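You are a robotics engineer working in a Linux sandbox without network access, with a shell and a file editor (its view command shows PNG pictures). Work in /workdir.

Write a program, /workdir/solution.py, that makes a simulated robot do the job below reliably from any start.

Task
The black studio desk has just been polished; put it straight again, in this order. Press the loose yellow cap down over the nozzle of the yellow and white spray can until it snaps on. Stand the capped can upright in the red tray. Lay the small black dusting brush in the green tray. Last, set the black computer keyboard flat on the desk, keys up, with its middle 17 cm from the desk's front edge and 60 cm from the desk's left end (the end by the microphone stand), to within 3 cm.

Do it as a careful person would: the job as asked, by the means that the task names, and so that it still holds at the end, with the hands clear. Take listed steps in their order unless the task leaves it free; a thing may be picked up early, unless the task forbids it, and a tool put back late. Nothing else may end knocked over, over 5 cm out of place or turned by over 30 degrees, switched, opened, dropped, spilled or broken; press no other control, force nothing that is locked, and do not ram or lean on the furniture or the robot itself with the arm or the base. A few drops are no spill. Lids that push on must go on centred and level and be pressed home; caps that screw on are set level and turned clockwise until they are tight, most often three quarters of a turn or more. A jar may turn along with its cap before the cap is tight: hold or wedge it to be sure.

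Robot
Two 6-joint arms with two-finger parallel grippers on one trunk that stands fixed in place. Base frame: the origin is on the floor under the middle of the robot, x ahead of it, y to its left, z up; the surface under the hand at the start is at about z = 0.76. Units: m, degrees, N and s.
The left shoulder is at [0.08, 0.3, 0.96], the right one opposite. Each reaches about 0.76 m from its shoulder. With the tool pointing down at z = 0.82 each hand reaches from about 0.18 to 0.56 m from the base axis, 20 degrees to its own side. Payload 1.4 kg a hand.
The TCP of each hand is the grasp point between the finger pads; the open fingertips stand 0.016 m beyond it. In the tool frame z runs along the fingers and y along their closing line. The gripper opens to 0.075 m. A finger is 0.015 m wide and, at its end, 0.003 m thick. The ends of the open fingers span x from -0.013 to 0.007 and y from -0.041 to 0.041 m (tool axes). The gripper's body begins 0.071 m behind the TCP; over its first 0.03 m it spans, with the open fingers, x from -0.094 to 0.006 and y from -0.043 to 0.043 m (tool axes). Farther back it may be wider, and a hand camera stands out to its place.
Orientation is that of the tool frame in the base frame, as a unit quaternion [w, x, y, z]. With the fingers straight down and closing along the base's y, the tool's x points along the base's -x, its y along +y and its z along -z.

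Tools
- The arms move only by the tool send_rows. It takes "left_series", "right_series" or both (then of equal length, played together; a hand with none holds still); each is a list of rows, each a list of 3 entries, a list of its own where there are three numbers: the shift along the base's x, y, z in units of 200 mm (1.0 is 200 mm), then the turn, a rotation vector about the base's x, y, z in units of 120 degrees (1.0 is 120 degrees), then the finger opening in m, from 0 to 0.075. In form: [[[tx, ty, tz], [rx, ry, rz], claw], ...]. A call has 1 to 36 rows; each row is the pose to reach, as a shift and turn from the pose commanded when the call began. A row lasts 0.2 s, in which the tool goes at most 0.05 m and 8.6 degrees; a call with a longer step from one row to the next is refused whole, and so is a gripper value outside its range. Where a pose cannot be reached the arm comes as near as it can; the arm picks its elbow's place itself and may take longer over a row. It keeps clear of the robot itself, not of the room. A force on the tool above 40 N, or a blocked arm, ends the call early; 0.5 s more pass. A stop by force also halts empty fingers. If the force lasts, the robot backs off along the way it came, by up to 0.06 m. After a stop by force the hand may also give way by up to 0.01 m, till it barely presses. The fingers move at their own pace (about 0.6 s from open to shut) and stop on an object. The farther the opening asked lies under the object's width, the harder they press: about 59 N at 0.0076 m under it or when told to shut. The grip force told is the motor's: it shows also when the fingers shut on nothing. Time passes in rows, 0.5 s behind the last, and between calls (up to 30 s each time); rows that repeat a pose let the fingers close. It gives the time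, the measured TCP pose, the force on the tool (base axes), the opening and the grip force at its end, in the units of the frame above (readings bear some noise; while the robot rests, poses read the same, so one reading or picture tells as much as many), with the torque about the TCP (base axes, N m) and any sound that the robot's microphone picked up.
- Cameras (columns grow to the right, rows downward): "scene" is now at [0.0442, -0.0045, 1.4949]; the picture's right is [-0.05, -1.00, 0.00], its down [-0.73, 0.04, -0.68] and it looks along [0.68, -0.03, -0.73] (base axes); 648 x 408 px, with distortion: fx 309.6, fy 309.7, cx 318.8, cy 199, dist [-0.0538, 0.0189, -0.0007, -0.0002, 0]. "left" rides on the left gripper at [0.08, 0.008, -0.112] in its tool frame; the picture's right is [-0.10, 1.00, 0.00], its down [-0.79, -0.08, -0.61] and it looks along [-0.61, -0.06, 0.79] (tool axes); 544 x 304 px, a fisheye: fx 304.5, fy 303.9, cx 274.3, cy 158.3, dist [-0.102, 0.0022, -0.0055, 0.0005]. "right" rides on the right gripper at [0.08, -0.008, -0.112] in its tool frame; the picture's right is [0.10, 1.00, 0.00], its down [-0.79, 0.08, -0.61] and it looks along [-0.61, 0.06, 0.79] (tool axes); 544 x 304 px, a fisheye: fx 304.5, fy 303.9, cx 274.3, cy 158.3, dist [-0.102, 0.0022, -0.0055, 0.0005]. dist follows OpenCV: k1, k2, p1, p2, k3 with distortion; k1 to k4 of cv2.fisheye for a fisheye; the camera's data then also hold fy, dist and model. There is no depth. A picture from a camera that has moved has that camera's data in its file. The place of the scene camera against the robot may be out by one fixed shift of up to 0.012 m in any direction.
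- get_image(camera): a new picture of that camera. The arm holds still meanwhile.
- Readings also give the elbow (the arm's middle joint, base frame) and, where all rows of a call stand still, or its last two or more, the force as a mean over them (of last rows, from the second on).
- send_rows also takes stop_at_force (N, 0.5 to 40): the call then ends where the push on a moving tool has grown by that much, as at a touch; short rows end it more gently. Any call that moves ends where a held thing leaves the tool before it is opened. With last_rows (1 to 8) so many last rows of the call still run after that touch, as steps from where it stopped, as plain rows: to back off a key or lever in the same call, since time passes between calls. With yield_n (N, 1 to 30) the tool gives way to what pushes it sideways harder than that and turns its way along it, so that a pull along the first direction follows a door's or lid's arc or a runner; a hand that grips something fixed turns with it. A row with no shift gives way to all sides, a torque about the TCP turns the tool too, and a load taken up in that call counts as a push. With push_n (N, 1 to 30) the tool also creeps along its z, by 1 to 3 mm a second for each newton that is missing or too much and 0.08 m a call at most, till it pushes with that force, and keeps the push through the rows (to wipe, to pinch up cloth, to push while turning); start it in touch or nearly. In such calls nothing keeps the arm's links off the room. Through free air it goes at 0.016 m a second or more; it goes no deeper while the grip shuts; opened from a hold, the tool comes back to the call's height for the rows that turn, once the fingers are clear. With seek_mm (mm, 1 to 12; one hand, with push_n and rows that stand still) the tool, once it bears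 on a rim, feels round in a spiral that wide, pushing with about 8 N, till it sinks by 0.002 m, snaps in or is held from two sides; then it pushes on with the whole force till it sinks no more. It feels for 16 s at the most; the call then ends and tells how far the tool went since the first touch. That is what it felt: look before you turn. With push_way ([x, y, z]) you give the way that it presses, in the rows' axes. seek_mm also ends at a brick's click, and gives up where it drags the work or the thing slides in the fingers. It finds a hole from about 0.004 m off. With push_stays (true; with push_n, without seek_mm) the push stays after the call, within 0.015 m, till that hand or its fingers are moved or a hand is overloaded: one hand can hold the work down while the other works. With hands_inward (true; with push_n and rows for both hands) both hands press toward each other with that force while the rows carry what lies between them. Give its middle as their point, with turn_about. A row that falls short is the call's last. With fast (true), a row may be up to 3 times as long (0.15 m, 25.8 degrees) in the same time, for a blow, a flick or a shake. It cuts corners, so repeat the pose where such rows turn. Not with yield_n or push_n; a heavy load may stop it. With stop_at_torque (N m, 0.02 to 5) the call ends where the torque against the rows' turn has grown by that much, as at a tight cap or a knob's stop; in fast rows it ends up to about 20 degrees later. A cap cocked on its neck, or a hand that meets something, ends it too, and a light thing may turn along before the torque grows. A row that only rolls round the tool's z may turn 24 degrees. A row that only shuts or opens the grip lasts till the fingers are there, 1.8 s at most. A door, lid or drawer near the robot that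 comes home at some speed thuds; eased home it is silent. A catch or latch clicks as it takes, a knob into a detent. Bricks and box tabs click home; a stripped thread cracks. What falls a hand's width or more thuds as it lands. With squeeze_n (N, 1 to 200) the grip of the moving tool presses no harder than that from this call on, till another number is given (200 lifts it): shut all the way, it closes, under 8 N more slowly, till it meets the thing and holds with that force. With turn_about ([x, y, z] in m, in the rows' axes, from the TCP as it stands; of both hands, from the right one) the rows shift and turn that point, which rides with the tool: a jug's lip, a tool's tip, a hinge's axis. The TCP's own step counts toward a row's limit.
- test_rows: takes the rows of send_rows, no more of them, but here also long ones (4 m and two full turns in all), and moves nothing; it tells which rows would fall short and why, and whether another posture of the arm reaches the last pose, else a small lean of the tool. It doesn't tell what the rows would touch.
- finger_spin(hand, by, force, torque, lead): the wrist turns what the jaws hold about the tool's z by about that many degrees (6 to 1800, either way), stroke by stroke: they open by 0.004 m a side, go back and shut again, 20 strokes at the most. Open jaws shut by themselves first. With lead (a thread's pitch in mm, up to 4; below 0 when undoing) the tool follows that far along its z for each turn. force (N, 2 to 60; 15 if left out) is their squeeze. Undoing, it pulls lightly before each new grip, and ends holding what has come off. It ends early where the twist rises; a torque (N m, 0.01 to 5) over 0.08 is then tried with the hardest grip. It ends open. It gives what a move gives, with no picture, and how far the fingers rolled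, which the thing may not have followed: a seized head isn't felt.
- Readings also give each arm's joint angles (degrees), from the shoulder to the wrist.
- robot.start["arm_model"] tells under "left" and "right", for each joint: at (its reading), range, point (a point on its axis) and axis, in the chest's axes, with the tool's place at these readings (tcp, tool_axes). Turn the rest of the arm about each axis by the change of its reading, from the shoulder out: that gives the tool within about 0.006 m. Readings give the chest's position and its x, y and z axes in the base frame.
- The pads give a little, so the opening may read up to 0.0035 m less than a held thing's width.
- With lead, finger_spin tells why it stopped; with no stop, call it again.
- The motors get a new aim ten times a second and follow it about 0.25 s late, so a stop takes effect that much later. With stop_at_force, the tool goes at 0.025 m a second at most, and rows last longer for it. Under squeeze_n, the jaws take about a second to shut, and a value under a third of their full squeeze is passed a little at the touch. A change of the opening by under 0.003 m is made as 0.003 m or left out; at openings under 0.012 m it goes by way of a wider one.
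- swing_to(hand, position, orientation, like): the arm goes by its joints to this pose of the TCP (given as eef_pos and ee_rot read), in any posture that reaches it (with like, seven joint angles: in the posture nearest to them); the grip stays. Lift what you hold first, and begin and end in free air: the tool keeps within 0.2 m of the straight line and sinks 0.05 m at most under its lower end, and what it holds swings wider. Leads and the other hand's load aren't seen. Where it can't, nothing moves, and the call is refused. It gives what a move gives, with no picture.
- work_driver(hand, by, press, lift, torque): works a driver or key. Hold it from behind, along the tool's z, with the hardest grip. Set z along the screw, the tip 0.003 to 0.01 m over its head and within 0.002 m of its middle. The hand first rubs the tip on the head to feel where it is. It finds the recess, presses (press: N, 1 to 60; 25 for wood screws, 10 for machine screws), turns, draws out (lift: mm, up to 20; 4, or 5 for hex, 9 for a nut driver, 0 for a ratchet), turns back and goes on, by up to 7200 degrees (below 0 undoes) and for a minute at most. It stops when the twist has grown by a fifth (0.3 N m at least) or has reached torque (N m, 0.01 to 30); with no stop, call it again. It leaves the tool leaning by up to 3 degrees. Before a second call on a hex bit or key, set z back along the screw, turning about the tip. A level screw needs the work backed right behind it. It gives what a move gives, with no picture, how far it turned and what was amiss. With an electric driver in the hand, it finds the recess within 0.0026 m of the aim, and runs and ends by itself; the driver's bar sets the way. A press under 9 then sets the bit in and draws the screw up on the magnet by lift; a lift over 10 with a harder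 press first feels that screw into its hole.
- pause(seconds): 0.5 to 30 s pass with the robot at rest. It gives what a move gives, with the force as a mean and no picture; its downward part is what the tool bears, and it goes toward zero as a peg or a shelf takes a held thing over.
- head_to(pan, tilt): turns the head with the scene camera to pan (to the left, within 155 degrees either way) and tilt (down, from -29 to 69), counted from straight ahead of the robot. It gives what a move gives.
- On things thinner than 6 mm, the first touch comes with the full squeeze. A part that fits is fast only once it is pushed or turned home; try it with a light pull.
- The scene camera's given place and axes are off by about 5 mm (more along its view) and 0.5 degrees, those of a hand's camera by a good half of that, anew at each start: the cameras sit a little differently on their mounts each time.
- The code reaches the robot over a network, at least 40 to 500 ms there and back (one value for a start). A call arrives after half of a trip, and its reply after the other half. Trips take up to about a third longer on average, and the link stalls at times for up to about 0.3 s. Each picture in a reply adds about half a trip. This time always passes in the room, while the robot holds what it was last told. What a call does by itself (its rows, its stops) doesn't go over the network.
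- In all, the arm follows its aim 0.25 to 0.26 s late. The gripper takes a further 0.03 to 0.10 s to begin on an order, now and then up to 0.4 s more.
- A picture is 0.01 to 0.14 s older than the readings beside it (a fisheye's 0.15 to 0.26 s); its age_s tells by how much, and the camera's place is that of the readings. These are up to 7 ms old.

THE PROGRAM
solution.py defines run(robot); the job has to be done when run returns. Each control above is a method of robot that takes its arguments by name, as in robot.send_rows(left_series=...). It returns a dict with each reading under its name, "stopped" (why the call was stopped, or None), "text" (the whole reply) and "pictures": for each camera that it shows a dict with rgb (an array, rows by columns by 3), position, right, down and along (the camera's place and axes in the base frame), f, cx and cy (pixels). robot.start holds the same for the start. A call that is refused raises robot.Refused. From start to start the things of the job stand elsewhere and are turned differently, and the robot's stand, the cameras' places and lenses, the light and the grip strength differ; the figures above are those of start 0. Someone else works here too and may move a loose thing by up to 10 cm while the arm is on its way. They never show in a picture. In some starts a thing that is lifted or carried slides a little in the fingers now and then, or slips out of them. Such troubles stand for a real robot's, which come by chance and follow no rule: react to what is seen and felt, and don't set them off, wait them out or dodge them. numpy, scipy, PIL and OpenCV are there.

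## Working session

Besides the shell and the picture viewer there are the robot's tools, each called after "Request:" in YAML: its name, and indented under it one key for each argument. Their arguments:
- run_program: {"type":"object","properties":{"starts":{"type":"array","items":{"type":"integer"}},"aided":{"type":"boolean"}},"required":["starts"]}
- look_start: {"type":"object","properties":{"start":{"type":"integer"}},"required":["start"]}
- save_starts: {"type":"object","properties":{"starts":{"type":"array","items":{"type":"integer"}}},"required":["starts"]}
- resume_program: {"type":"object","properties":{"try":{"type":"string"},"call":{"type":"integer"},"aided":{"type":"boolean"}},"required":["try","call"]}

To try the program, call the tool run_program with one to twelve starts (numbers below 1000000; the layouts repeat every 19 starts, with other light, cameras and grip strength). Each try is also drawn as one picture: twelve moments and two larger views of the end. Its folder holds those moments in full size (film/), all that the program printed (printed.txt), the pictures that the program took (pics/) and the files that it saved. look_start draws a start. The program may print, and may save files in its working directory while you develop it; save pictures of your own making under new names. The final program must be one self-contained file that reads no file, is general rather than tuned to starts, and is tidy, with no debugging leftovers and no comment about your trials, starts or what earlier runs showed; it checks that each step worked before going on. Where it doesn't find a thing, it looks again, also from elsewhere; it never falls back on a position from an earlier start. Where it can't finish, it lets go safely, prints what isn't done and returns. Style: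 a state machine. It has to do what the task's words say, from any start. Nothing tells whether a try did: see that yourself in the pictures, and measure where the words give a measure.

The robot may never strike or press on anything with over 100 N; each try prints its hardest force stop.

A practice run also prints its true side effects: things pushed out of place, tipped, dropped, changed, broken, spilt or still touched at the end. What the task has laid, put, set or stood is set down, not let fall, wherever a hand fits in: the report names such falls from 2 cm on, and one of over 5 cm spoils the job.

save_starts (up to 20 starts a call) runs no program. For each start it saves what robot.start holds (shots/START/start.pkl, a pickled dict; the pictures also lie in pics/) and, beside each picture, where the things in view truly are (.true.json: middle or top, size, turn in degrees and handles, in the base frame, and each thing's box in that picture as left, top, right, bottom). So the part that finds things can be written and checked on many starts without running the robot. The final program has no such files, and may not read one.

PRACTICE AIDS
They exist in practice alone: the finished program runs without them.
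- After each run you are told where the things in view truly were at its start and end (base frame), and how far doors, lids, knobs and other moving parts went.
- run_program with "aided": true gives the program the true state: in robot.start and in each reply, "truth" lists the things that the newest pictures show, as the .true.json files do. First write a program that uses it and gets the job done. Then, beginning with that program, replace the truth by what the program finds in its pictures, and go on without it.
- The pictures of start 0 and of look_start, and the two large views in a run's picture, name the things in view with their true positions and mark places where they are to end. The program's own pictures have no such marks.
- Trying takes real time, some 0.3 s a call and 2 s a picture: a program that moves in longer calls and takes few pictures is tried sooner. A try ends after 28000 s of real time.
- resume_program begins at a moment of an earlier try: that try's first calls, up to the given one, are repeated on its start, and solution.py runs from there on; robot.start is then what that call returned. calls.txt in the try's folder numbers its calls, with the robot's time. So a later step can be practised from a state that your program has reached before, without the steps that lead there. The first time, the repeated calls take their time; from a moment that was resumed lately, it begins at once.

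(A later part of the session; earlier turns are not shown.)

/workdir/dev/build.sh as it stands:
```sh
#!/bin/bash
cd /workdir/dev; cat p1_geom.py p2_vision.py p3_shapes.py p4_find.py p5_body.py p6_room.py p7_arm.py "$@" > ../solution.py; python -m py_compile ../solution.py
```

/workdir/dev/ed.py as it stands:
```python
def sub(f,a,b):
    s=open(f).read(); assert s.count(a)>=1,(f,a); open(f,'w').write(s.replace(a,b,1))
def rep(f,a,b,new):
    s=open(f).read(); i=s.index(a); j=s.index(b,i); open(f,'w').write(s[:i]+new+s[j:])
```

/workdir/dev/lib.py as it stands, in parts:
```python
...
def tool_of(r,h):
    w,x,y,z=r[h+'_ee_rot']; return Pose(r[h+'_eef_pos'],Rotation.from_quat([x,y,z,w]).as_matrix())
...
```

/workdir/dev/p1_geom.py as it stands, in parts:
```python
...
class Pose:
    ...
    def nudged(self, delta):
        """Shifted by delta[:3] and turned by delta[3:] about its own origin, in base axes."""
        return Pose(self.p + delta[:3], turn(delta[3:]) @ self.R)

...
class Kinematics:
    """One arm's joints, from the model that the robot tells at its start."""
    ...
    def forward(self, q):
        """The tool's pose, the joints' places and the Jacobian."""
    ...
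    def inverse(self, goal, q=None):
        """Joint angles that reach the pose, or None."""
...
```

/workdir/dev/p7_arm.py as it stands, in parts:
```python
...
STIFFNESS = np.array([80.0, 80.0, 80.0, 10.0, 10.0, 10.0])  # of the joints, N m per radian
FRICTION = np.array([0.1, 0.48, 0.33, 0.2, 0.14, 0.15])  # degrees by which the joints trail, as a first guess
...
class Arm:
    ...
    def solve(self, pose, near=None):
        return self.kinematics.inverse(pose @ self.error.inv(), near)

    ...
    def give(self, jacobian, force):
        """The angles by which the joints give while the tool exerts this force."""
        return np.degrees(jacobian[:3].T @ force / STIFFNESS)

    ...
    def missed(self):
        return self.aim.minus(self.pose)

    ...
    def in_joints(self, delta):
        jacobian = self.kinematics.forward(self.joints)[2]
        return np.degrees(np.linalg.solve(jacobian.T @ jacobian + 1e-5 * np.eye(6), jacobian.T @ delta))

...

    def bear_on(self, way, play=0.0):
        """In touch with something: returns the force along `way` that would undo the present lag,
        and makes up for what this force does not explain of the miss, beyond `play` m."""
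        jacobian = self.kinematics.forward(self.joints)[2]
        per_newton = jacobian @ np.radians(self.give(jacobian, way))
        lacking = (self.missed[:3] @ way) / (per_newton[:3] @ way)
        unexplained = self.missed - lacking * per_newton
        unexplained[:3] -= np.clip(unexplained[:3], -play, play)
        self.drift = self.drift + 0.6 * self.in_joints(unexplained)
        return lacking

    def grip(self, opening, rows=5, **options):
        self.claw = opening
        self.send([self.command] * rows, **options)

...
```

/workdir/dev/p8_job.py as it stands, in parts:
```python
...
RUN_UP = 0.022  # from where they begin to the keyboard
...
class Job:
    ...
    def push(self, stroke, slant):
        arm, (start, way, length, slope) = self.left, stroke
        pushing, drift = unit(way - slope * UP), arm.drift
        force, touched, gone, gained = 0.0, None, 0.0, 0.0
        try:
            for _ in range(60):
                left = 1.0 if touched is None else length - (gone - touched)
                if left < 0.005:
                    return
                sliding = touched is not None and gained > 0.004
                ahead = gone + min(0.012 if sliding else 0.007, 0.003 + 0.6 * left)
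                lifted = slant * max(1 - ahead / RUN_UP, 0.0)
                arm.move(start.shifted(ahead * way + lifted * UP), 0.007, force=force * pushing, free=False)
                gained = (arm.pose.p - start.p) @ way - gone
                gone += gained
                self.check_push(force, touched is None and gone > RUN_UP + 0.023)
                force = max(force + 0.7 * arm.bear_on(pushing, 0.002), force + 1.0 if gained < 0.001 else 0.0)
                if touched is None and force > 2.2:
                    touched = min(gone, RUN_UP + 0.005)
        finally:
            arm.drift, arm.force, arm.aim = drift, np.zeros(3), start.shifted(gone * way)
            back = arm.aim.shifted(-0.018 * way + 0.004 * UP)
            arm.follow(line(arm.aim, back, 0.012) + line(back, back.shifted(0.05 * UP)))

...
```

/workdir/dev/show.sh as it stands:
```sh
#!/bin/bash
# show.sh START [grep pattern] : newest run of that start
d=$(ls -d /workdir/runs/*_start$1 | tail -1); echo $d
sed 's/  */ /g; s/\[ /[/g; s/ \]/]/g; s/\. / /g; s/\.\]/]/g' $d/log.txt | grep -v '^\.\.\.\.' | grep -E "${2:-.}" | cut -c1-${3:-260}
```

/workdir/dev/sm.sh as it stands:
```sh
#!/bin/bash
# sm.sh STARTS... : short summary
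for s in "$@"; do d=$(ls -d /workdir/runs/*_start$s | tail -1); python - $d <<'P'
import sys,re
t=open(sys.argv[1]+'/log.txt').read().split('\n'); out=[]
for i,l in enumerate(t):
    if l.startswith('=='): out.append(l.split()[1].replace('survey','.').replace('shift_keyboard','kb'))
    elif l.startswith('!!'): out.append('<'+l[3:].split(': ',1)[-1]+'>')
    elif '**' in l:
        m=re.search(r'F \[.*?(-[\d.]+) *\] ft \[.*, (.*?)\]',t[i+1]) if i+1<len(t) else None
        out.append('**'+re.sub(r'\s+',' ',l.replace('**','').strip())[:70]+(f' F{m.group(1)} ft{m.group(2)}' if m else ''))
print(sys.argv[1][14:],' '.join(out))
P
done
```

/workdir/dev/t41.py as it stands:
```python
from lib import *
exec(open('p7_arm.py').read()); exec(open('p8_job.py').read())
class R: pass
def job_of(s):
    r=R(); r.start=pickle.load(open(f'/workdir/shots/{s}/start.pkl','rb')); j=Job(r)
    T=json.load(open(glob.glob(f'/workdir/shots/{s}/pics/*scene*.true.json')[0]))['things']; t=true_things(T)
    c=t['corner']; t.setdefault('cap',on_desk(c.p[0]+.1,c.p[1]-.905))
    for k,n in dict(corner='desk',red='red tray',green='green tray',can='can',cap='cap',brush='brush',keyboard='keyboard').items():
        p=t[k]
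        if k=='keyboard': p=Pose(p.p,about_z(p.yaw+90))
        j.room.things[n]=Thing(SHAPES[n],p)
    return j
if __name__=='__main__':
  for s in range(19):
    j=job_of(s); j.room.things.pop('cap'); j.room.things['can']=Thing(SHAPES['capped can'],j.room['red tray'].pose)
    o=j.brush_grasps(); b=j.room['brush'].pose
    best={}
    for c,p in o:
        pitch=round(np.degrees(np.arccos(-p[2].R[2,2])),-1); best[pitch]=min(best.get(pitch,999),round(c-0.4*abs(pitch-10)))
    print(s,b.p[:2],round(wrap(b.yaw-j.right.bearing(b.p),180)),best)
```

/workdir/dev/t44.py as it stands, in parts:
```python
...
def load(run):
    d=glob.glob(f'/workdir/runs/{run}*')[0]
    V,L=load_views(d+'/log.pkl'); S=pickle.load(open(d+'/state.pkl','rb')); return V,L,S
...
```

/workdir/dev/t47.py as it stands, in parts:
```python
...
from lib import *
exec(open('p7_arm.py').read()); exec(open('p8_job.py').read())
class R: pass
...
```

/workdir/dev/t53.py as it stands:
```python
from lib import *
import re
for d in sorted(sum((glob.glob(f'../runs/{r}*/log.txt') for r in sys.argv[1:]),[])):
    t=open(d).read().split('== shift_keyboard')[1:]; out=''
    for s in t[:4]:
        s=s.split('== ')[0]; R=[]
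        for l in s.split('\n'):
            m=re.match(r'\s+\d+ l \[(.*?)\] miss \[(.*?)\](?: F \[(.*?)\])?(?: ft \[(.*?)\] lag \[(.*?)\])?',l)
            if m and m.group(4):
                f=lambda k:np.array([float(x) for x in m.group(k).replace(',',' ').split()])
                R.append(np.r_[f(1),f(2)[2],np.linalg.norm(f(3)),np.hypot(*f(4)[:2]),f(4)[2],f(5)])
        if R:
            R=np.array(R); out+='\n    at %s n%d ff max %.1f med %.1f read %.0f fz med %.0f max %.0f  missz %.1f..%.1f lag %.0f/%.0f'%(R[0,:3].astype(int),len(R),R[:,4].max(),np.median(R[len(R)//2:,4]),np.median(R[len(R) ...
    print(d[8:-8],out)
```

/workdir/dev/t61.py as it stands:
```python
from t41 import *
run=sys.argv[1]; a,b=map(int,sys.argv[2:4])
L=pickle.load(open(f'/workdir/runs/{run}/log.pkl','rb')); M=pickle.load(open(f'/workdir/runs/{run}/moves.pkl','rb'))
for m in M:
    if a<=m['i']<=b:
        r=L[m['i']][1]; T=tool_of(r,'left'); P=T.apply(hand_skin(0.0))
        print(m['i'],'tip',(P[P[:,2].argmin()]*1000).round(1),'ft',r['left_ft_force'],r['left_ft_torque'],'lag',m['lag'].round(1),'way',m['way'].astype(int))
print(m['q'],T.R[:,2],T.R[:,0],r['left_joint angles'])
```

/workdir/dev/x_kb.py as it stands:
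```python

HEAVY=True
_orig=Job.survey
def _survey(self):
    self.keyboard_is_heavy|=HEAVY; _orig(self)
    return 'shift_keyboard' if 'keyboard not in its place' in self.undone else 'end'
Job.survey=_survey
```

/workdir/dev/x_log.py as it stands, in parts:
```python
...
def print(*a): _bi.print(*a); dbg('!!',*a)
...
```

Request:
run_program:
  starts: [44,2]

```text
start 44: the program ran to its end; ended at 403 s after 254 calls; force stops 0; side effects: none; picture: runs/031_start44/film.png
truly, at the start (base frame, m): furniture polish can middle [0.503, -0.048, 0.857], turned -139.0 degrees; reject tray top [0.48, -0.18, 0.763], turned -90.0 degrees; dusting brush middle [0.316, -0.153, 0.777], turned 160.0 degrees; tested tray top [0.43, -0.3, 0.763], turned 0.0 degrees; computer keyboard middle [0.319, 0.378, 0.768], turned -91.0 degrees; studio desk middle [0.66, -0.572, 0.384], turned -90.0 degrees; print key middle [0.37, 0.293, 0.784], slid to -0.0 (shut 0.0, open 0.004); f twelve key middle [0.37, 0.317, 0.784], slid to -0.0 (shut 0.0, open 0.004); scroll key middle [0.37, 0.274, 0.784], slid to -0.0 (shut 0.0, open 0.004); f eleven key middle [0.37, 0.335, 0.784], slid to -0.0 (shut 0.0, open 0.004); insert key middle [0.345, 0.293, 0.784], slid to -0.0 (shut 0.0, open 0.004); pause key middle [0.369, 0.256, 0.784], slid to -0.0 (shut 0.0, open 0.004); backspace key middle [0.346, 0.326, 0.784], slid to -0.0 (shut 0.0, open 0.004); home key middle [0.345, 0.275, 0.784], slid to -0.0 (shut 0.0, open 0.004); f ten key middle [0.371, 0.354, 0.784], slid to -0.0 (shut 0.0, open 0.004); tested tray middle [0.43, -0.3, 0.772], turned 0.0 degrees
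truly, at the end (base frame, m): furniture polish can middle [0.503, -0.048, 0.857], turned -139.0 degrees; reject tray top [0.48, -0.18, 0.763], turned -90.0 degrees; dusting brush middle [0.316, -0.153, 0.777], turned 160.0 degrees; tested tray top [0.43, -0.3, 0.763], turned 0.0 degrees; computer keyboard middle [0.399, 0.258, 0.768], turned -83.0 degrees; studio desk middle [0.66, -0.572, 0.384], turned -90.0 degrees; microfiber cloth middle [0.368, -0.502, 0.763], its own corners [[0.258, -0.409, 0.763], [0.274, -0.606, 0.763], [0.471, -0.591, 0.766], [0.456, -0.395, 0.763]], 100% lying open; metronome rod middle [0.51, -0.575, 0.877], turned to 0.0 degrees (shut 0.0, open 22.0); tested tray middle [0.43, -0.3, 0.772], turned 0.0 degrees; metronome middle [0.549, -0.575, 0.86], turned -90.0 degrees; wireless mouse middle [0.57, -0.35, 0.779], turned -90.0 degrees; control key middle [0.329, 0.45, 0.784], slid to -0.0 (shut 0.0, open 0.004); metronome winding key middle [0.56, -0.646, 0.79], turned to 0.0 degrees (shut 0.0, open 360.0); system key middle [0.332, 0.427, 0.784], slid to -0.0 (shut 0.0, open 0.004); shift key middle [0.349, 0.443, 0.784], slid to -0.0 (shut 0.0, open 0.004); reject tray middle [0.48, -0.18, 0.772], turned -90.0 degrees
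truly, parts that move: print key slides from 0 (shut) to 4 (open) mm: -0 at the start, -0 to -0 on the way, -0 at the end; f twelve key slides from 0 (shut) to 4 (open) mm: -0 at the start, -0 to -0 on the way, -0 at the end; scroll key slides from 0 (shut) to 4 (open) mm: -0 at the start, -0 to -0 on the way, -0 at the end; f eleven key slides from 0 (shut) to 4 (open) mm: -0 at the start, -0 to -0 on the way, -0 at the end; insert key slides from 0 (shut) to 4 (open) mm: -0 at the start, -0 to -0 on the way, -0 at the end; pause key slides from 0 (shut) to 4 (open) mm: -0 at the start, -0 to -0 on the way, -0 at the end; backspace key slides from 0 (shut) to 4 (open) mm: -0 at the start, -0 to -0 on the way, -0 at the end; home key slides from 0 (shut) to 4 (open) mm: -0 at the start, -0 to -0 on the way, -0 at the end
Not done: cap not pressed on; can not in the red tray; brush not in the green tray

start 2: the program ran to its end; ended at 269 s after 175 calls; force stops 0; side effects: none; picture: runs/031_start2/film.png
truly, at the start (base frame, m): furniture polish can middle [0.415, -0.179, 0.857], turned 170.0 degrees; reject tray top [0.53, -0.23, 0.763], turned -90.0 degrees; dusting brush middle [0.349, -0.367, 0.777], turned -175.0 degrees; tested tray top [0.48, -0.35, 0.763], turned 0.0 degrees; computer keyboard middle [0.384, 0.269, 0.768], turned -91.0 degrees; studio desk middle [0.71, -0.622, 0.384], turned -90.0 degrees; o key middle [0.393, 0.292, 0.784], slid to -0.0 (shut 0.0, open 0.004); nine key middle [0.412, 0.301, 0.784], slid to -0.0 (shut 0.0, open 0.004); i key middle [0.393, 0.311, 0.784], slid to -0.0 (shut 0.0, open 0.004); zero key middle [0.411, 0.283, 0.784], slid to -0.0 (shut 0.0, open 0.004); p key middle [0.393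, 0.274, 0.784], slid to -0.0 (shut 0.0, open 0.004); k key middle [0.374, 0.307, 0.784], slid to -0.0 (shut 0.0, open 0.004); eight key middle [0.412, 0.32, 0.784], slid to -0.0 (shut 0.0, open 0.004); l key middle [0.374, 0.288, 0.784], slid to -0.0 (shut 0.0, open 0.004); u key middle [0.393, 0.33, 0.784], slid to -0.0 (shut 0.0, open 0.004); minus key middle [0.411, 0.264, 0.784], slid to -0.0 (shut 0.0, open 0.004)
truly, at the end (base frame, m): furniture polish can middle [0.415, -0.179, 0.857], turned 170.0 degrees; reject tray top [0.53, -0.23, 0.763], turned -90.0 degrees; dusting brush middle [0.349, -0.367, 0.777], turned -175.0 degrees; tested tray top [0.48, -0.35, 0.763], turned 0.0 degrees; computer keyboard middle [0.46, 0.203, 0.768], turned -84.0 degrees; studio desk middle [0.71, -0.622, 0.384], turned -90.0 degrees; microfiber cloth middle [0.418, -0.552, 0.763], its own corners [[0.308, -0.459, 0.763], [0.324, -0.656, 0.763], [0.521, -0.641, 0.766], [0.506, -0.445, 0.763]], 100% lying open; tested tray middle [0.48, -0.35, 0.772], turned 0.0 degrees; metronome rod middle [0.56, -0.625, 0.877], turned to 0.0 degrees (shut 0.0, open 22.0); metronome middle [0.599, -0.625, 0.86], turned -90.0 degrees; reject tray middle [0.53, -0.23, 0.772], turned -90.0 degrees; wireless mouse middle [0.62, -0.4, 0.779], turned -90.0 degrees; lid middle [0.4, -0.1, 0.786], turned -90.0 degrees; charging plug middle [0.599, -0.253, 0.763], turned -100.0 degrees; control key middle [0.393, 0.395, 0.784], slid to -0.0 (shut 0.0, open 0.004); system key middle [0.395, 0.372, 0.784], slid to -0.0 (shut 0.0, open 0.004)
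truly, parts that move: o key slides from 0 (shut) to 4 (open) mm: -0 at the start, -0 to -0 on the way, -0 at the end; nine key slides from 0 (shut) to 4 (open) mm: -0 at the start, -0 to -0 on the way, -0 at the end; i key slides from 0 (shut) to 4 (open) mm: -0 at the start, -0 to -0 on the way, -0 at the end; zero key slides from 0 (shut) to 4 (open) mm: -0 at the start, -0 to -0 on the way, -0 at the end; p key slides from 0 (shut) to 4 (open) mm: -0 at the start, -0 to -0 on the way, -0 at the end; k key slides from 0 (shut) to 4 (open) mm: -0 at the start, -0 to -0 on the way, -0 at the end; eight key slides from 0 (shut) to 4 (open) mm: -0 at the start, -0 to -0 on the way, -0 at the end; l key slides from 0 (shut) to 4 (open) mm: -0 at the start, -0 to -0 on the way, -0 at the end
shift_keyboard: the fingertips ride over the keyboard's edge
Not done: cap not pressed on; can not in the red tray; brush not in the green tray
```

```bash
cd /workdir/dev; python t53.py 031; ./show.sh 2 . 140 | grep -B7 "ride over"; ./show.sh 44 '^ S' 400 | sed "s/.*'keyboard': (\([^)]*\)).*off/\1/" | cut -c1-50
```

```text
031_start2 
    at [389 506 782] n10 ff max 8.4 med 7.9 read 10 fz med 1 max 2  missz -1.7..1.2 lag 48/10
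    at [295  65 782] n9 ff max 5.6 med 5.4 read 8 fz med 2 max 4  missz 1.3..2.7 lag 32/6
    at [386 440 781] n5 ff max 7.6 med 7.5 read 11 fz med 3 max 4  missz 0.7..0.8 lag 40/8
    at [330 352 783] n8 ff max 11.4 med 9.8 read 19 fz med 15 max 20  missz -0.7..0.0 lag 101/21
031_start44 
    at [305 600 785] n15 ff max 9.0 med 8.9 read 10 fz med 0 max 3  missz -2.0..1.0 lag 60/14
    at [356 493 783] n6 ff max 8.1 med 7.7 read 10 fz med 3 max 4  missz -0.1..0.5 lag 50/11
    at [247 116 781] n9 ff max 5.9 med 5.8 read 9 fz med 2 max 4  missz -1.1..1.0 lag 36/8
    at [318 475 784] n6 ff max 8.2 med 7.1 read 12 fz med 3 max 4  missz -0.5..0.0 lag 50/11
 136 l [331 352 783] miss [6.1 2.4 -0.4 0.5 -1.4 0.5] F [6.2 1.3 -0.5] ft [-13.2, -2.2, 12.9] lag [61.3 12.4] w0.5
 137 l [332 352 783] miss [6.2 2.6 -0.4 0.5 -1.4 0.5] F [7.2 1.5 -0.6] ft [-15.0, -2.8, 13.0] lag [69.5 14.1] w0.5
 138 l [332 352 783] miss [6.2 2.7 -0.3 0.7 -1.4 0.4] F [8.1 1.7 -0.7] ft [-17.2, -3.2, 16.4] lag [77.5 15.8] w0.7
 139 l [332 352 783] miss [6.1 2.7 -0.5 0.6 -1.3 0.1] F [9.1 1.9 -0.7] ft [-17.8, -1.9, 16.5] lag [85.3 17.4] w0.7
 140 l [333 352 784] miss [5.9 2.9 -0.7 0.8 -1.3 0] F [10.1 2.1 -0.8] ft [-19.2, -3.1, 16.9] lag [93.1 19] w0.7
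 141 l [334 352 784] miss [6 3 -0.7 0.6 -1.2 -0.1] F [11.1 2.3 -0.9] ft [-20.5, -2.1, 20.2] lag [101.2 20.6] w1.0
 142 l [318 350 840] miss [-2.3 -0.3 -3.4 -0.2 0.8 -0.3] w0.0
!! shift_keyboard: the fingertips ride over the keyboard's edge
/workdir/runs/031_start44
313, 386, -1 [0.102 -0.123] spare -0.1139 -0.1387
318, 272, 2 [0.1011 -0.0153] spare -0.1145 -0.1374
318, 260, 1 [0.1004 -0.0036] spare -0.1142 -0.1380
370, 262, 13 [0.0485 -0.0066] spare -0.1141 -0.137
372, 256, 13 [0.0464 -0.0005] spare -0.1144 -0.137
372, 256, 13 [0.0464 -0.0005] spare -0.1142 -0.136
372, 256, 13 [0.0464 -0.0003] spare -0.1142 -0.136
397, 261, 7 [0.0219 -0.0039] spare -0.1144 -0.1378
```

```bash
cd /workdir/dev; ./show.sh 2 . 140 | grep -B26 "ride over" | head -20;  python t61.py 031_start2 126 136; ./show.sh 44 . 120 | awk '/== shift_keyboard/{n++} n==5||n==6' | head -20
```

```text
 112 l [392 428 781] miss [-2.3 -2.4 0.8 -0.8 0.7 -0] F [1.6 -7.4 -0.6] ft [-1.1, 9.4, 2.4] lag [40.1 8.5] w0.0
 113 l [386 445 835] miss [-0.3 0.8 1.1 -0.4 -0.5 -0] w0.0
== survey 114 t 173.2
 115 l [61 559 1003] miss [-0.6 1 -2.6 0 0.6 0.2] w0.0
 S {'desk': (306, 799, 0), 'keyboard': (441, 195, 12), 'can': (423, -180, 160), 'cap': (409, -101, 160), 'red tray': (545, -234, -88), 'gree
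== shift_keyboard 119 t 180.5
 121 l [303 348 844] miss [0.3 -0.5 -0.9 0.1 0.3 0.1] w0.0
 122 l [302 346 824] miss [2 1.6 3.8 0.1 -0.8 -0.1] w0.0
 125 l [303 346 789] miss [0.5 0.9 0.1 0 -0 0.4] w0.0
 126 l [311 348 787] miss [-0.5 0.1 -0.1 -0 0.1 0.1] w0.0
 127 l [317 350 784] miss [0.7 -0.4 0.5 0.1 0 -0.1] w0.0
 128 l [325 352 783] miss [-0.6 -0.9 -0.3 0.1 0.1 0.1] F [0.1 0 -0] w0.0
 129 l [328 353 783] miss [3.7 0.3 -0.1 0.2 -0.7 -0.3] w0.0
 130 l [328 352 783] miss [6.4 1.4 0.2 0.5 -1.4 -0.3] F [0.3 0.1 -0] w0.0
 131 l [329 352 783] miss [6.3 1.4 0.1 0.5 -1.6 -0.1] F [1.3 0.3 -0.1] w0.2
 132 l [329 352 783] miss [6.4 1.7 0.2 0.6 -1.5 -0.1] F [2.3 0.5 -0.2] w0.2
 133 l [330 352 783] miss [6.4 2.1 0.1 0.7 -1.5 -0.1] F [3.3 0.7 -0.3] w0.2
 134 l [330 352 783] miss [6.4 1.8 0 0.4 -1.3 0.4] F [4.2 0.9 -0.3] ft [-11.1, -2.6, 10.3] lag [45.4 9.1] w0.5
 135 l [330 352 783] miss [6.4 1.9 -0.2 0.5 -1.2 0.5] F [5.2 1.1 -0.4] ft [-11.1, -2.8, 11.8] lag [53.4 10.6] w0.5
 136 l [331 352 783] miss [6.1 2.4 -0.4 0.5 -1.4 0.5] F [6.2 1.3 -0.5] ft [-13.2, -2.2, 12.9] lag [61.3 12.4] w0.5
126 tip [304.5 357.  769.2] ft [-2.1, -0.3, 1.0] [-0.01, 0.04, -0.03] lag [-0.1  0.5 -0.5 -0.2  0.3  0.4] way [ 1  1 -1 -1  1  1]
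127 tip [310.5 359.  766.6] ft [-2.7, -0.3, 1.9] [-0.02, 0.07, -0.02] lag [ 0.2  0.4 -0.6 -0.1  0.4  0.6] way [ 1  1 -1 -1  1  1]
128 tip [318.2 360.9 765.6] ft [-2.4, 0.8, 2.3] [-0.06, 0.01, -0.06] lag [ 0.3  0.4 -0.4 -0.3  0.6  0.8] way [ 1  1 -1 -1  1  1]
129 tip [321.1 361.2 765.2] ft [-5.8, 0.0, 3.5] [-0.05, 0.04, -0.03] lag [ 0.2  0.9 -0.6 -1.1  0.3  0.3] way [ 1  1 -1  1  1  1]
130 tip [321.5 360.7 764.9] ft [-7.1, -0.9, 7.7] [-0.03, 0.14, -0.01] lag [ 0.2  1.  -0.7 -2.6 -0.2  0.2] way [ 1  1 -1 -1 -1  1]
131 tip [321.9 360.8 765. ] ft [-5.9, 0.1, 7.2] [-0.08, 0.25, 0.0] lag [ 0.1  0.8 -0.8 -4.2 -0.3  0.2] way [ 1  1 -1 -1 -1  1]
132 tip [322.4 360.6 764.9] ft [-5.7, -0.9, 10.9] [0.02, 0.31, 0.06] lag [ 0.1  0.7 -0.5 -5.4 -0.3  0.2] way [ 1  1  1 -1 -1  1]
133 tip [322.7 360.3 765. ] ft [-8.4, -0.7, 11.4] [0.02, 0.24, 0.04] lag [ 0.1  0.5 -0.7 -6.8 -0.2  0.1] way [ 1  1  1 -1 -1  1]
134 tip [323.2 360.7 765.1] ft [-11.1, -2.6, 10.3] [-0.01, 0.22, 0.06] lag [ 0.1  0.1 -1.7 -7.5  0.1  0.7] way [ 1  1 -1 -1  1  1]
135 tip [323.6 360.7 765.3] ft [-11.1, -2.8, 11.8] [-0.05, 0.32, 0.06] lag [ 0.2 -0.2 -2.  -8.5  0.2  1.3] way [ 1  1 -1 -1  1  1]
136 tip [324.2 360.3 765.5] ft [-13.2, -2.2, 12.9] [0.0, 0.31, 0.01] lag [ 0.1 -0.6 -2.  -9.7  0.2  1.6] way [ 1  1 -1 -1  1  1]
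[-89.8   6.5  92.5  80.6  89.8  -0.2] [ 0.2304  0.0421 -0.9722] [ 0.648  -0.7519  0.121 ] [-20.9, 8.9, 0.0, 151.0, 6.7, 87.6, 110.9]
== shift_keyboard 161 t 247.0
 163 l [311 502 841] miss [3.4 -0.5 0.9 0.1 -0.5 0.4] w0.0
 164 l [314 501 827] miss [0.3 -0 0.3 0 -0 -0] w0.0
 167 l [315 501 788] miss [-0.7 -0.1 0.9 0 -0 -0] w0.0
 168 l [313 500 779] miss [1.2 1.4 1.5 0.1 -0.4 0] F [-0 -0 -3] w0.1
 169 l [313 500 779] miss [1.4 1.2 -2.4 0.1 -0.4 0] F [-0 -0 -3] w0.0
 170 l [313 500 778] miss [1.3 1.2 -6.2 0.1 -0.4 0] F [-0 -0 -3] w0.1
 171 l [313 500 778] miss [1.5 1.1 -10.1 0.1 -0.4 0] F [-0 -0 -3] w0.1
 172 l [313 498 788] miss [1.7 2.7 0.8 0.3 -0.3 -0] w0.0
 173 l [318 505 786] miss [-3.7 -3.6 -2.2 -0.7 0.5 -0.1] w0.0
 174 l [312 498 782] miss [2.1 3.3 1.7 0.3 -0.4 -0.1] w0.0
 175 l [314 501 783] miss [0.5 0.6 0.8 0.3 -0.1 -0.3] w0.0
 176 l [316 496 785] miss [-0.1 -2 -1.3 -0.3 0.4 0.3] w0.0
 177 l [319 490 785] miss [-1.6 -0.3 -1.5 -0.1 0.1 0.3] F [0.1 -0.3 -0] w0.0
 178 l [319 482 785] miss [0.1 0.5 -1.3 0 -0 -0.2] F [0.1 -0.3 -0] w0.0
 179 l [321 475 784] miss [-0.4 0.3 -0.8 0.1 -0.2 -0] F [0.1 -0.2 -0] w0.0
 180 l [322 472 784] miss [0.6 -3.6 -1.1 -0.4 -0.1 -0.3] F [0 -0.2 -0] w0.0
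 181 l [322 471 784] miss [1.1 -6 -1.1 -1.3 -0 -0.2] F [0.2 -0.7 -0.1] w0.0
 182 l [322 470 784] miss [1.8 -6.3 -1.1 -1.1 -0 -0.2] F [0.4 -1.7 -0.1] w0.0
 183 l [322 470 784] miss [1.7 -6 -0.6 -1.2 -0.2 -0.3] F [0.6 -2.6 -0.2] w0.0
```

```bash
cd /workdir/dev; cat > t61.py <<'E'
from t41 import *
run=sys.argv[1]; a,b=map(int,sys.argv[2:4])
L=pickle.load(open(f'/workdir/runs/{run}/log.pkl','rb')); M=pickle.load(open(f'/workdir/runs/{run}/moves.pkl','rb'))
st=L[0][1]; K=Kinematics(st['arm_model']['left'],np.array(st['chest position']))
for m in M:
    if a<=m['i']<=b and m['side']=='left':
        r=L[m['i']][1]; T=tool_of(r,'left'); q=m['q']; F,_,J=K.forward(q)
        cmd=F.nudged(J@np.radians(m['lag'])); lag=K.inverse(cmd,q)-q; tau=STIFFNESS*np.radians(lag)
        w=-np.linalg.solve(J.T,tau); tip=T.R[:,2]*0.012; Jt=J[:3]+np.cross(J[3:].T,tip).T; W=1/(STIFFNESS*np.radians(FRICTION))
        ft=np.r_[r['left_ft_force'],r['left_ft_torque']]
        f=np.linalg.lstsq(Jt.T*W[:,None],J.T@ft*W,rcond=None)[0]
        print(m['i'],'ff',m['force'].round(1),'ft',ft[:3],'from lag',w[:3].round(1),'tip force',f.round(1),'tau',(-J.T@ft).round(2)[1:4],tau.round(2)[1:4])
E
python t61.py 031_start2 127 141; python t61.py 031_start44 90 104 | tail -8
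```

```text
127 ff [ 0.  0. -0.] ft [-2.7 -0.3  1.9] from lag [-5.7 -0.1  2.1] tip force [-2.9 -0.4  1.8] tau [-0.08 -0.82 -0.52] [ 0.58 -0.87 -0.02]
128 ff [ 0.1  0.  -0. ] ft [-2.4  0.8  2.3] from lag [-4.6  1.3  2.2] tip force [-2.6  0.4  2.9] tau [ 0.19 -0.39 -0.3 ] [ 0.52 -0.56 -0.04]
129 ff [ 0.  0. -0.] ft [-5.8  0.   3.5] from lag [-7.3 -1.1  6.4] tip force [-5.9 -0.2  4.1] tau [-0.14 -1.69 -1.03] [ 1.28 -0.85 -0.2 ]
130 ff [ 0.3  0.1 -0. ] ft [-7.1 -0.9  7.7] from lag [-8.2 -1.8  8.2] tip force [-7.4 -1.   7.7] tau [ 0.55 -1.57 -1.18] [ 1.44 -1.05 -0.45]
131 ff [ 1.3  0.3 -0.1] ft [-5.9  0.1  7.2] from lag [-8.3 -2.1  9.7] tip force [-7.  -0.1  7.8] tau [ 0.57 -1.15 -1.01] [ 1.43 -1.18 -0.76]
132 ff [ 2.3  0.5 -0.2] ft [-5.7 -0.9 10.9] from lag [-6.5 -1.6 11.5] tip force [-6.6 -0.6 10.2] tau [ 1.44 -0.46 -0.81] [ 1.42 -0.78 -1.  ]
133 ff [ 3.3  0.7 -0.3] ft [-8.4 -0.7 11.4] from lag [-7.2 -2.  12.8] tip force [-8.9 -0.5 10.8] tau [ 1.21 -1.36 -1.26] [ 1.42 -1.04 -1.27]
134 ff [ 4.2  0.9 -0.3] ft [-11.1  -2.6  10.3] from lag [-12.8  -3.2  12.6] tip force [-11.6  -2.3  10.2] tau [ 0.38 -2.99 -2.06] [ 1.48 -2.44 -1.46]
135 ff [ 5.2  1.1 -0.4] ft [-11.1  -2.8  11.8] from lag [-14.7  -2.6  13.7] tip force [-12.1  -2.6  12. ] tau [ 0.63 -2.81 -2.08] [ 1.53 -2.84 -1.69]
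136 ff [ 6.2  1.3 -0.5] ft [-13.2  -2.2  12.9] from lag [-15.4  -2.7  15.5] tip force [-13.7  -2.1  12. ] tau [ 0.64 -3.31 -2.37] [ 1.62 -3.01 -1.98]
137 ff [ 7.2  1.5 -0.6] ft [-15.   -2.8  13. ] from lag [-16.9  -2.3  17. ] tip force [-15.6  -2.6  12. ] tau [ 0.3  -4.15 -2.84] [ 1.7  -3.32 -2.24]
138 ff [ 8.1  1.7 -0.7] ft [-17.2  -3.2  16.4] from lag [-17.7  -1.6  18.3] tip force [-17.7  -3.1  14.6] tau [ 0.71 -4.45 -3.16] [ 1.7  -3.52 -2.52]
139 ff [ 9.1  1.9 -0.7] ft [-17.8  -1.9  16.5] from lag [-19.5  -1.6  19.2] tip force [-18.7  -2.1  15. ] tau [ 0.63 -4.57 -3.28] [ 1.74 -3.96 -2.74]
140 ff [10.1  2.1 -0.8] ft [-19.2  -3.1  16.9] from lag [-21.5  -1.7  21.5] tip force [-20.   -3.   16.6] tau [ 0.54 -5.13 -3.53] [ 1.97 -4.33 -3.02]
141 ff [11.1  2.3 -0.9] ft [-20.5  -2.1  20.2] from lag [-24.3  -3.1  23.3] tip force [-21.5  -2.3  19.7] tau [ 1.17 -4.87 -3.54] [ 2.23 -4.95 -3.24]
90 ff [ 0.2 -7.7 -0.6] ft [-0.8  8.6  3.5] from lag [-0.7 10.5  2.9] tip force [-0.9  8.6  3.3] tau [2.07 2.51 1.07] [1.7  2.51 0.99]
91 ff [ 0.2 -8.1 -0.6] ft [ 1.2 10.3  0.2] from lag [ 5.3 14.2 -1.5] tip force [ 1.1 10.4 -0.5] tau [1.47 2.98 1.84] [-0.2   2.74  1.1 ]
92 ff [0. 0. 0.] ft [-0.1 -1.2 -1.9] from lag [-0.3 -1.9 -3.1] tip force [ 0.1 -1.  -1.8] tau [-0.69 -0.6  -0.08] [-0.94 -0.8   0.07]
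94 ff [0. 0. 0.] ft [ 1.4 -1.8  0.2] from lag [ 1.2 -2.1 -0.1] tip force [ 1.5 -1.9  0.2] tau [ 0.09 -0.39 -0.48] [ 0.58  0.02 -0.01]
100 ff [0. 0. 0.] ft [0.1 0.1 1.6] from lag [-2.1  2.4  1.4] tip force [-0.1  0.2  1.2] tau [ 0.32  0.25 -0.08] [ 0.76 -0.12  0.04]
101 ff [0. 0. 0.] ft [-0.5 -0.3  0.6] from lag [-2.3  1.9  2.8] tip force [-0.8 -0.1  0.3] tau [ 0.05  0.02 -0.1 ] [ 0.95  0.07 -0.04]
104 ff [0. 0. 0.] ft [ 0.1 -0.1  2.9] from lag [-1.6  1.1  2.7] tip force [-0.3  0.1  2.5] tau [ 0.59  0.4  -0.12] [ 0.77  0.11 -0.03]
```

```bash
cd /workdir/dev; python - <<'E'
from ed import *
rep('p7_arm.py','    def bear_on(','    def grip(','''    def bear_on(self, way, sticks=False):
        """In touch with something: returns the force along `way` that would undo the present lag,
        and makes up for the part of the miss that this force does not explain. Where the touch
        sticks, a small miss to the side is let be, as making up for it would only press sideways."""
        jacobian = self.kinematics.forward(self.joints)[2]
        per_newton = jacobian @ np.radians(self.give(jacobian, way))
        lacking = (self.missed[:3] @ way) / (per_newton[:3] @ way)
        unexplained = self.missed - lacking * per_newton
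        if sticks:
            aside = self.missed[:3] - (self.missed[:3] @ way) * way
            unexplained[:3] = aside - np.clip(aside, -0.0015, 0.0015)
        self.drift = self.drift + 0.6 * self.in_joints(unexplained)
        return lacking

''')
sub('p8_job.py','arm.bear_on(pushing, 0.002)','arm.bear_on(pushing, sticks=True)')
sub('p8_job.py','''                sliding = touched is not None and gained > 0.004
                ahead = gone + min(0.012 if sliding else 0.007, 0.003 + 0.6 * left)
''','''                stride = 0.007 if touched is None else 0.012 if gained > 0.003 else 0.004
                ahead = gone + min(stride, 0.003 + 0.6 * left)
''')
E
sed -i 's/^HEAVY=True/HEAVY=False/' x_kb.py; ./build.sh p8_job.py x_log.py x_dbg.py x_kb.py;  ./show.sh 44 . 120 | awk '/== shift_keyboard/{n++} n==5||n==6' | tail -22
```

```text
 203 l [314 501 778] miss [0.9 -0.2 -10.1 -0.2 -0.5 0] F [-0 -0 -3] w0.1
 204 l [313 499 788] miss [1.3 2.1 1.6 0.5 -0.2 -0.1] w0.0
 205 l [316 503 785] miss [-1.8 -1.9 -1.5 -0.3 0.2 -0] w0.0
 206 l [313 500 782] miss [1.8 1.4 1.6 0.3 -0.3 -0.1] w0.0
 207 l [316 501 785] miss [-1 -0.2 -1.8 -0.1 0.1 0.1] w0.0
 208 l [317 503 784] miss [-2.4 -2 -0.8 -0.6 0.5 0.1] w0.0
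 209 l [315 501 782] miss [-0.3 -0.1 0.9 -0.1 -0.1 -0] w0.0
 210 l [316 495 784] miss [-0.4 -0.7 -0.8 0 0.3 -0] w0.0
 211 l [317 488 784] miss [0.9 0.6 -1 0.2 -0 0.1] F [0 -0.1 -0] w0.0
 212 l [318 481 785] miss [1 -0.3 -1.7 0 0.1 0.1] F [0 -0.1 -0] w0.0
 213 l [320 474 785] miss [0.6 0.2 -1.3 -0 0 0.1] F [0 -0.1 -0] w0.0
 214 l [321 471 785] miss [1.5 -3.5 -1.7 -0.6 0 -0.6] F [0 -0.2 -0] w0.0
 215 l [323 471 783] miss [0.5 -6.2 0.4 -1.5 -0.3 -0.3] F [0.2 -0.7 -0.1] w0.0
 216 l [322 470 783] miss [0.8 -6.2 0.2 -1.4 -0.1 -0.4] F [0.4 -1.7 -0.1] w0.0
 217 l [322 470 783] miss [0.9 -6.1 0.3 -1.4 -0.1 -0.4] F [0.6 -2.6 -0.2] w0.0
 218 l [322 469 783] miss [1 -6.1 0.1 -1.3 -0.1 -0.4] F [0.8 -3.6 -0.3] ft [-1.1, 7.1, 2.7] lag [28.3 6] w0.0
 219 l [322 469 783] miss [1 -5.9 0.2 -1.4 0.1 -0.4] F [1.1 -4.6 -0.4] ft [-1.7, 9.2, 2.6] lag [33.2 7.2] w0.0
 220 l [322 469 783] miss [1 -5.7 0.1 -1.4 0.1 -0.1] F [1.3 -5.5 -0.5] ft [-3.1, 7.3, 3.6] lag [38 8.3] w0.0
 221 l [317 485 838] miss [1.3 0.9 -0.4 -0.3 -0.3 -0] w0.0
== survey 222 t 345.8
 223 l [63 560 1001] miss [-2.8 0.4 -0.9 -0.4 0.7 -0.3] w0.0
 S {'desk': (246, 855, 0), 'keyboard': (372, 256, 13), 'can': (503, -45, 171), 'cap': (351, -48, 166), 'red tray': (483,
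```

Request:
run_program:
  starts: [44,2,25]

```text
start 44: the program ran to its end; ended at 209 s after 138 calls; force stops 0; side effects: none; picture: runs/032_start44/film.png
truly, at the start (base frame, m): furniture polish can middle [0.503, -0.048, 0.857], turned -139.0 degrees; reject tray top [0.48, -0.18, 0.763], turned -90.0 degrees; dusting brush middle [0.316, -0.153, 0.777], turned 160.0 degrees; tested tray top [0.43, -0.3, 0.763], turned 0.0 degrees; computer keyboard middle [0.319, 0.378, 0.768], turned -91.0 degrees; studio desk middle [0.66, -0.572, 0.384], turned -90.0 degrees; print key middle [0.37, 0.293, 0.784], slid to -0.0 (shut 0.0, open 0.004); f twelve key middle [0.37, 0.317, 0.784], slid to -0.0 (shut 0.0, open 0.004); scroll key middle [0.37, 0.274, 0.784], slid to -0.0 (shut 0.0, open 0.004); f eleven key middle [0.37, 0.335, 0.784], slid to -0.0 (shut 0.0, open 0.004); insert key middle [0.345, 0.293, 0.784], slid to -0.0 (shut 0.0, open 0.004); pause key middle [0.369, 0.256, 0.784], slid to -0.0 (shut 0.0, open 0.004); backspace key middle [0.346, 0.326, 0.784], slid to -0.0 (shut 0.0, open 0.004); home key middle [0.345, 0.275, 0.784], slid to -0.0 (shut 0.0, open 0.004); f ten key middle [0.371, 0.354, 0.784], slid to -0.0 (shut 0.0, open 0.004); tested tray middle [0.43, -0.3, 0.772], turned 0.0 degrees
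truly, at the end (base frame, m): furniture polish can middle [0.503, -0.048, 0.857], turned -139.0 degrees; reject tray top [0.48, -0.18, 0.763], turned -90.0 degrees; dusting brush middle [0.316, -0.153, 0.777], turned 160.0 degrees; tested tray top [0.43, -0.3, 0.763], turned 0.0 degrees; computer keyboard middle [0.42, 0.261, 0.768], turned -89.0 degrees; studio desk middle [0.66, -0.572, 0.384], turned -90.0 degrees; microfiber cloth middle [0.368, -0.502, 0.763], its own corners [[0.258, -0.409, 0.763], [0.274, -0.606, 0.763], [0.471, -0.591, 0.766], [0.456, -0.395, 0.763]], 100% lying open; metronome rod middle [0.51, -0.575, 0.877], turned to 0.0 degrees (shut 0.0, open 22.0); tested tray middle [0.43, -0.3, 0.772], turned 0.0 degrees; metronome middle [0.549, -0.575, 0.86], turned -90.0 degrees; wireless mouse middle [0.57, -0.35, 0.779], turned -90.0 degrees; metronome winding key middle [0.56, -0.646, 0.79], turned to 0.0 degrees (shut 0.0, open 360.0); reject tray middle [0.48, -0.18, 0.772], turned -90.0 degrees; control key middle [0.369, 0.459, 0.784], slid to -0.0 (shut 0.0, open 0.004); system key middle [0.37, 0.435, 0.784], slid to -0.0 (shut 0.0, open 0.004); charging plug middle [0.549, -0.203, 0.763], turned -100.0 degrees
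truly, parts that move: print key slides from 0 (shut) to 4 (open) mm: -0 at the start, -0 to -0 on the way, -0 at the end; f twelve key slides from 0 (shut) to 4 (open) mm: -0 at the start, -0 to -0 on the way, -0 at the end; scroll key slides from 0 (shut) to 4 (open) mm: -0 at the start, -0 to -0 on the way, -0 at the end; f eleven key slides from 0 (shut) to 4 (open) mm: -0 at the start, -0 to -0 on the way, -0 at the end; insert key slides from 0 (shut) to 4 (open) mm: -0 at the start, -0 to -0 on the way, -0 at the end; pause key slides from 0 (shut) to 4 (open) mm: -0 at the start, -0 to -0 on the way, -0 at the end; backspace key slides from 0 (shut) to 4 (open) mm: -0 at the start, -0 to -0 on the way, -0 at the end; home key slides from 0 (shut) to 4 (open) mm: -0 at the start, -0 to -0 on the way, -0 at the end
Not done: cap not pressed on; can not in the red tray; brush not in the green tray

start 2: the program ran to its end; ended at 134 s after 90 calls; force stops 0; side effects: none; picture: runs/032_start2/film.png
truly, at the start (base frame, m): furniture polish can middle [0.415, -0.179, 0.857], turned 170.0 degrees; reject tray top [0.53, -0.23, 0.763], turned -90.0 degrees; dusting brush middle [0.349, -0.367, 0.777], turned -175.0 degrees; tested tray top [0.48, -0.35, 0.763], turned 0.0 degrees; computer keyboard middle [0.384, 0.269, 0.768], turned -91.0 degrees; studio desk middle [0.71, -0.622, 0.384], turned -90.0 degrees; o key middle [0.393, 0.292, 0.784], slid to -0.0 (shut 0.0, open 0.004); nine key middle [0.412, 0.301, 0.784], slid to -0.0 (shut 0.0, open 0.004); i key middle [0.393, 0.311, 0.784], slid to -0.0 (shut 0.0, open 0.004); zero key middle [0.411, 0.283, 0.784], slid to -0.0 (shut 0.0, open 0.004); p key middle [0.393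, 0.274, 0.784], slid to -0.0 (shut 0.0, open 0.004); k key middle [0.374, 0.307, 0.784], slid to -0.0 (shut 0.0, open 0.004); eight key middle [0.412, 0.32, 0.784], slid to -0.0 (shut 0.0, open 0.004); l key middle [0.374, 0.288, 0.784], slid to -0.0 (shut 0.0, open 0.004); u key middle [0.393, 0.33, 0.784], slid to -0.0 (shut 0.0, open 0.004); minus key middle [0.411, 0.264, 0.784], slid to -0.0 (shut 0.0, open 0.004)
truly, at the end (base frame, m): furniture polish can middle [0.415, -0.179, 0.857], turned 170.0 degrees; reject tray top [0.53, -0.23, 0.763], turned -90.0 degrees; dusting brush middle [0.349, -0.367, 0.777], turned -175.0 degrees; tested tray top [0.48, -0.35, 0.763], turned 0.0 degrees; computer keyboard middle [0.468, 0.202, 0.768], turned -89.0 degrees; studio desk middle [0.71, -0.622, 0.384], turned -90.0 degrees; microfiber cloth middle [0.418, -0.552, 0.763], its own corners [[0.308, -0.459, 0.763], [0.324, -0.656, 0.763], [0.521, -0.641, 0.766], [0.506, -0.445, 0.763]], 100% lying open; tested tray middle [0.48, -0.35, 0.772], turned 0.0 degrees; metronome rod middle [0.56, -0.625, 0.877], turned to 0.0 degrees (shut 0.0, open 22.0); metronome middle [0.599, -0.625, 0.86], turned -90.0 degrees; reject tray middle [0.53, -0.23, 0.772], turned -90.0 degrees; wireless mouse middle [0.62, -0.4, 0.779], turned -90.0 degrees; lid middle [0.4, -0.1, 0.786], turned -90.0 degrees; charging plug middle [0.599, -0.253, 0.763], turned -100.0 degrees; control key middle [0.418, 0.4, 0.784], slid to -0.0 (shut 0.0, open 0.004); system key middle [0.418, 0.377, 0.784], slid to -0.0 (shut 0.0, open 0.004)
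truly, parts that move: o key slides from 0 (shut) to 4 (open) mm: -0 at the start, -0 to -0 on the way, -0 at the end; nine key slides from 0 (shut) to 4 (open) mm: -0 at the start, -0 to -0 on the way, -0 at the end; i key slides from 0 (shut) to 4 (open) mm: -0 at the start, -0 to -0 on the way, -0 at the end; zero key slides from 0 (shut) to 4 (open) mm: -0 at the start, -0 to -0 on the way, -0 at the end; p key slides from 0 (shut) to 4 (open) mm: -0 at the start, -0 to -0 on the way, -0 at the end; k key slides from 0 (shut) to 4 (open) mm: -0 at the start, -0 to -0 on the way, -0 at the end; eight key slides from 0 (shut) to 4 (open) mm: -0 at the start, -0 to -0 on the way, -0 at the end; l key slides from 0 (shut) to 4 (open) mm: -0 at the start, -0 to -0 on the way, -0 at the end
Not done: cap not pressed on; can not in the red tray; brush not in the green tray

start 25: the program ran to its end; ended at 192 s after 135 calls; force stops 0; side effects: none; picture: runs/032_start25/film.png
truly, at the start (base frame, m): furniture polish can middle [0.503, -0.048, 0.857], turned -139.0 degrees; reject tray top [0.48, -0.18, 0.763], turned -90.0 degrees; dusting brush middle [0.316, -0.153, 0.777], turned 160.0 degrees; tested tray top [0.43, -0.3, 0.763], turned 0.0 degrees; computer keyboard middle [0.319, 0.378, 0.768], turned -91.0 degrees; studio desk middle [0.66, -0.572, 0.384], turned -90.0 degrees; print key middle [0.37, 0.293, 0.784], slid to -0.0 (shut 0.0, open 0.004); f twelve key middle [0.37, 0.317, 0.784], slid to -0.0 (shut 0.0, open 0.004); scroll key middle [0.37, 0.274, 0.784], slid to -0.0 (shut 0.0, open 0.004); f eleven key middle [0.37, 0.335, 0.784], slid to -0.0 (shut 0.0, open 0.004); insert key middle [0.345, 0.293, 0.784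], slid to -0.0 (shut 0.0, open 0.004); pause key middle [0.369, 0.256, 0.784], slid to -0.0 (shut 0.0, open 0.004); home key middle [0.345, 0.275, 0.784], slid to -0.0 (shut 0.0, open 0.004); backspace key middle [0.346, 0.326, 0.784], slid to -0.0 (shut 0.0, open 0.004); f ten key middle [0.371, 0.354, 0.784], slid to -0.0 (shut 0.0, open 0.004); page up key middle [0.345, 0.256, 0.784], slid to -0.0 (shut 0.0, open 0.004)
truly, at the end (base frame, m): furniture polish can middle [0.503, -0.048, 0.857], turned -139.0 degrees; reject tray top [0.48, -0.18, 0.763], turned -90.0 degrees; dusting brush middle [0.316, -0.153, 0.777], turned 160.0 degrees; tested tray top [0.43, -0.3, 0.763], turned 0.0 degrees; computer keyboard middle [0.417, 0.257, 0.768], turned -89.0 degrees; studio desk middle [0.66, -0.572, 0.384], turned -90.0 degrees; microfiber cloth middle [0.368, -0.502, 0.763], its own corners [[0.258, -0.409, 0.763], [0.274, -0.606, 0.763], [0.471, -0.591, 0.766], [0.456, -0.395, 0.763]], 100% lying open; metronome weight middle [0.51, -0.575, 0.902], slid to 0.04 (shut 0.0, open 0.075); metronome rod middle [0.51, -0.575, 0.877], turned to 0.0 degrees (shut 0.0, open 22.0); tested tray middle [0.43, -0.3, 0.772], turned 0.0 degrees; metronome middle [0.549, -0.575, 0.86], turned -90.0 degrees; wireless mouse middle [0.57, -0.35, 0.779], turned -90.0 degrees; metronome winding key middle [0.56, -0.646, 0.79], turned to 0.0 degrees (shut 0.0, open 360.0); reject tray middle [0.48, -0.18, 0.772], turned -90.0 degrees; control key middle [0.365, 0.455, 0.784], slid to -0.0 (shut 0.0, open 0.004); system key middle [0.366, 0.431, 0.784], slid to -0.0 (shut 0.0, open 0.004)
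truly, parts that move: print key slides from 0 (shut) to 4 (open) mm: -0 at the start, -0 to -0 on the way, -0 at the end; f twelve key slides from 0 (shut) to 4 (open) mm: -0 at the start, -0 to -0 on the way, -0 at the end; scroll key slides from 0 (shut) to 4 (open) mm: -0 at the start, -0 to -0 on the way, -0 at the end; f eleven key slides from 0 (shut) to 4 (open) mm: -0 at the start, -0 to -0 on the way, -0 at the end; insert key slides from 0 (shut) to 4 (open) mm: -0 at the start, -0 to -0 on the way, -0 at the end; pause key slides from 0 (shut) to 4 (open) mm: -0 at the start, -0 to -0 on the way, -0 at the end; home key slides from 0 (shut) to 4 (open) mm: -0 at the start, -0 to -0 on the way, -0 at the end; backspace key slides from 0 (shut) to 4 (open) mm: -0 at the start, -0 to -0 on the way, -0 at the end
Not done: cap not pressed on; can not in the red tray; brush not in the green tray
```

```bash
cd /workdir/dev; python t53.py 032; ./sm.sh 44 2 25
```

```text
032_start2 
    at [389 506 782] n10 ff max 8.2 med 7.9 read 10 fz med 0 max 2  missz -0.5..0.6 lag 48/11
    at [296 206 783] n12 ff max 8.3 med 8.3 read 10 fz med -2 max 1  missz -0.8..1.5 lag 61/12
032_start25 
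    at [306 600 785] n16 ff max 9.0 med 8.9 read 10 fz med 0 max 2  missz -1.5..1.1 lag 59/13
    at [361 489 785] n7 ff max 9.3 med 8.6 read 9 fz med 3 max 4  missz -2.1..-0.7 lag 54/12
    at [242 255 780] n14 ff max 8.9 med 8.5 read 11 fz med -0 max 4  missz 0.1..1.6 lag 70/15
032_start44 
    at [304 600 786] n16 ff max 9.7 med 8.6 read 9 fz med 1 max 3  missz -1.8..0.6 lag 66/15
    at [359 493 783] n7 ff max 8.1 med 7.5 read 9 fz med 1 max 2  missz -0.6..1.2 lag 50/11
    at [243 261 781] n15 ff max 9.5 med 8.4 read 11 fz med 1 max 8  missz -0.5..0.9 lag 71/16
032_start44 . kb . kb . kb . <cap not pressed on; can not in the red tray; brush not in the green tray>
032_start2 . kb . kb . <cap not pressed on; can not in the red tray; brush not in the green tray>
032_start25 . kb . kb . kb . <cap not pressed on; can not in the red tray; brush not in the green tray>
```

```bash
cd /workdir/dev; python - <<'E'
from ed import *
sub('p8_job.py','touched = min(gone, RUN_UP + 0.005)','touched = gone')
E
./build.sh p8_job.py x_log.py x_dbg.py
```

```text
(no output)
```

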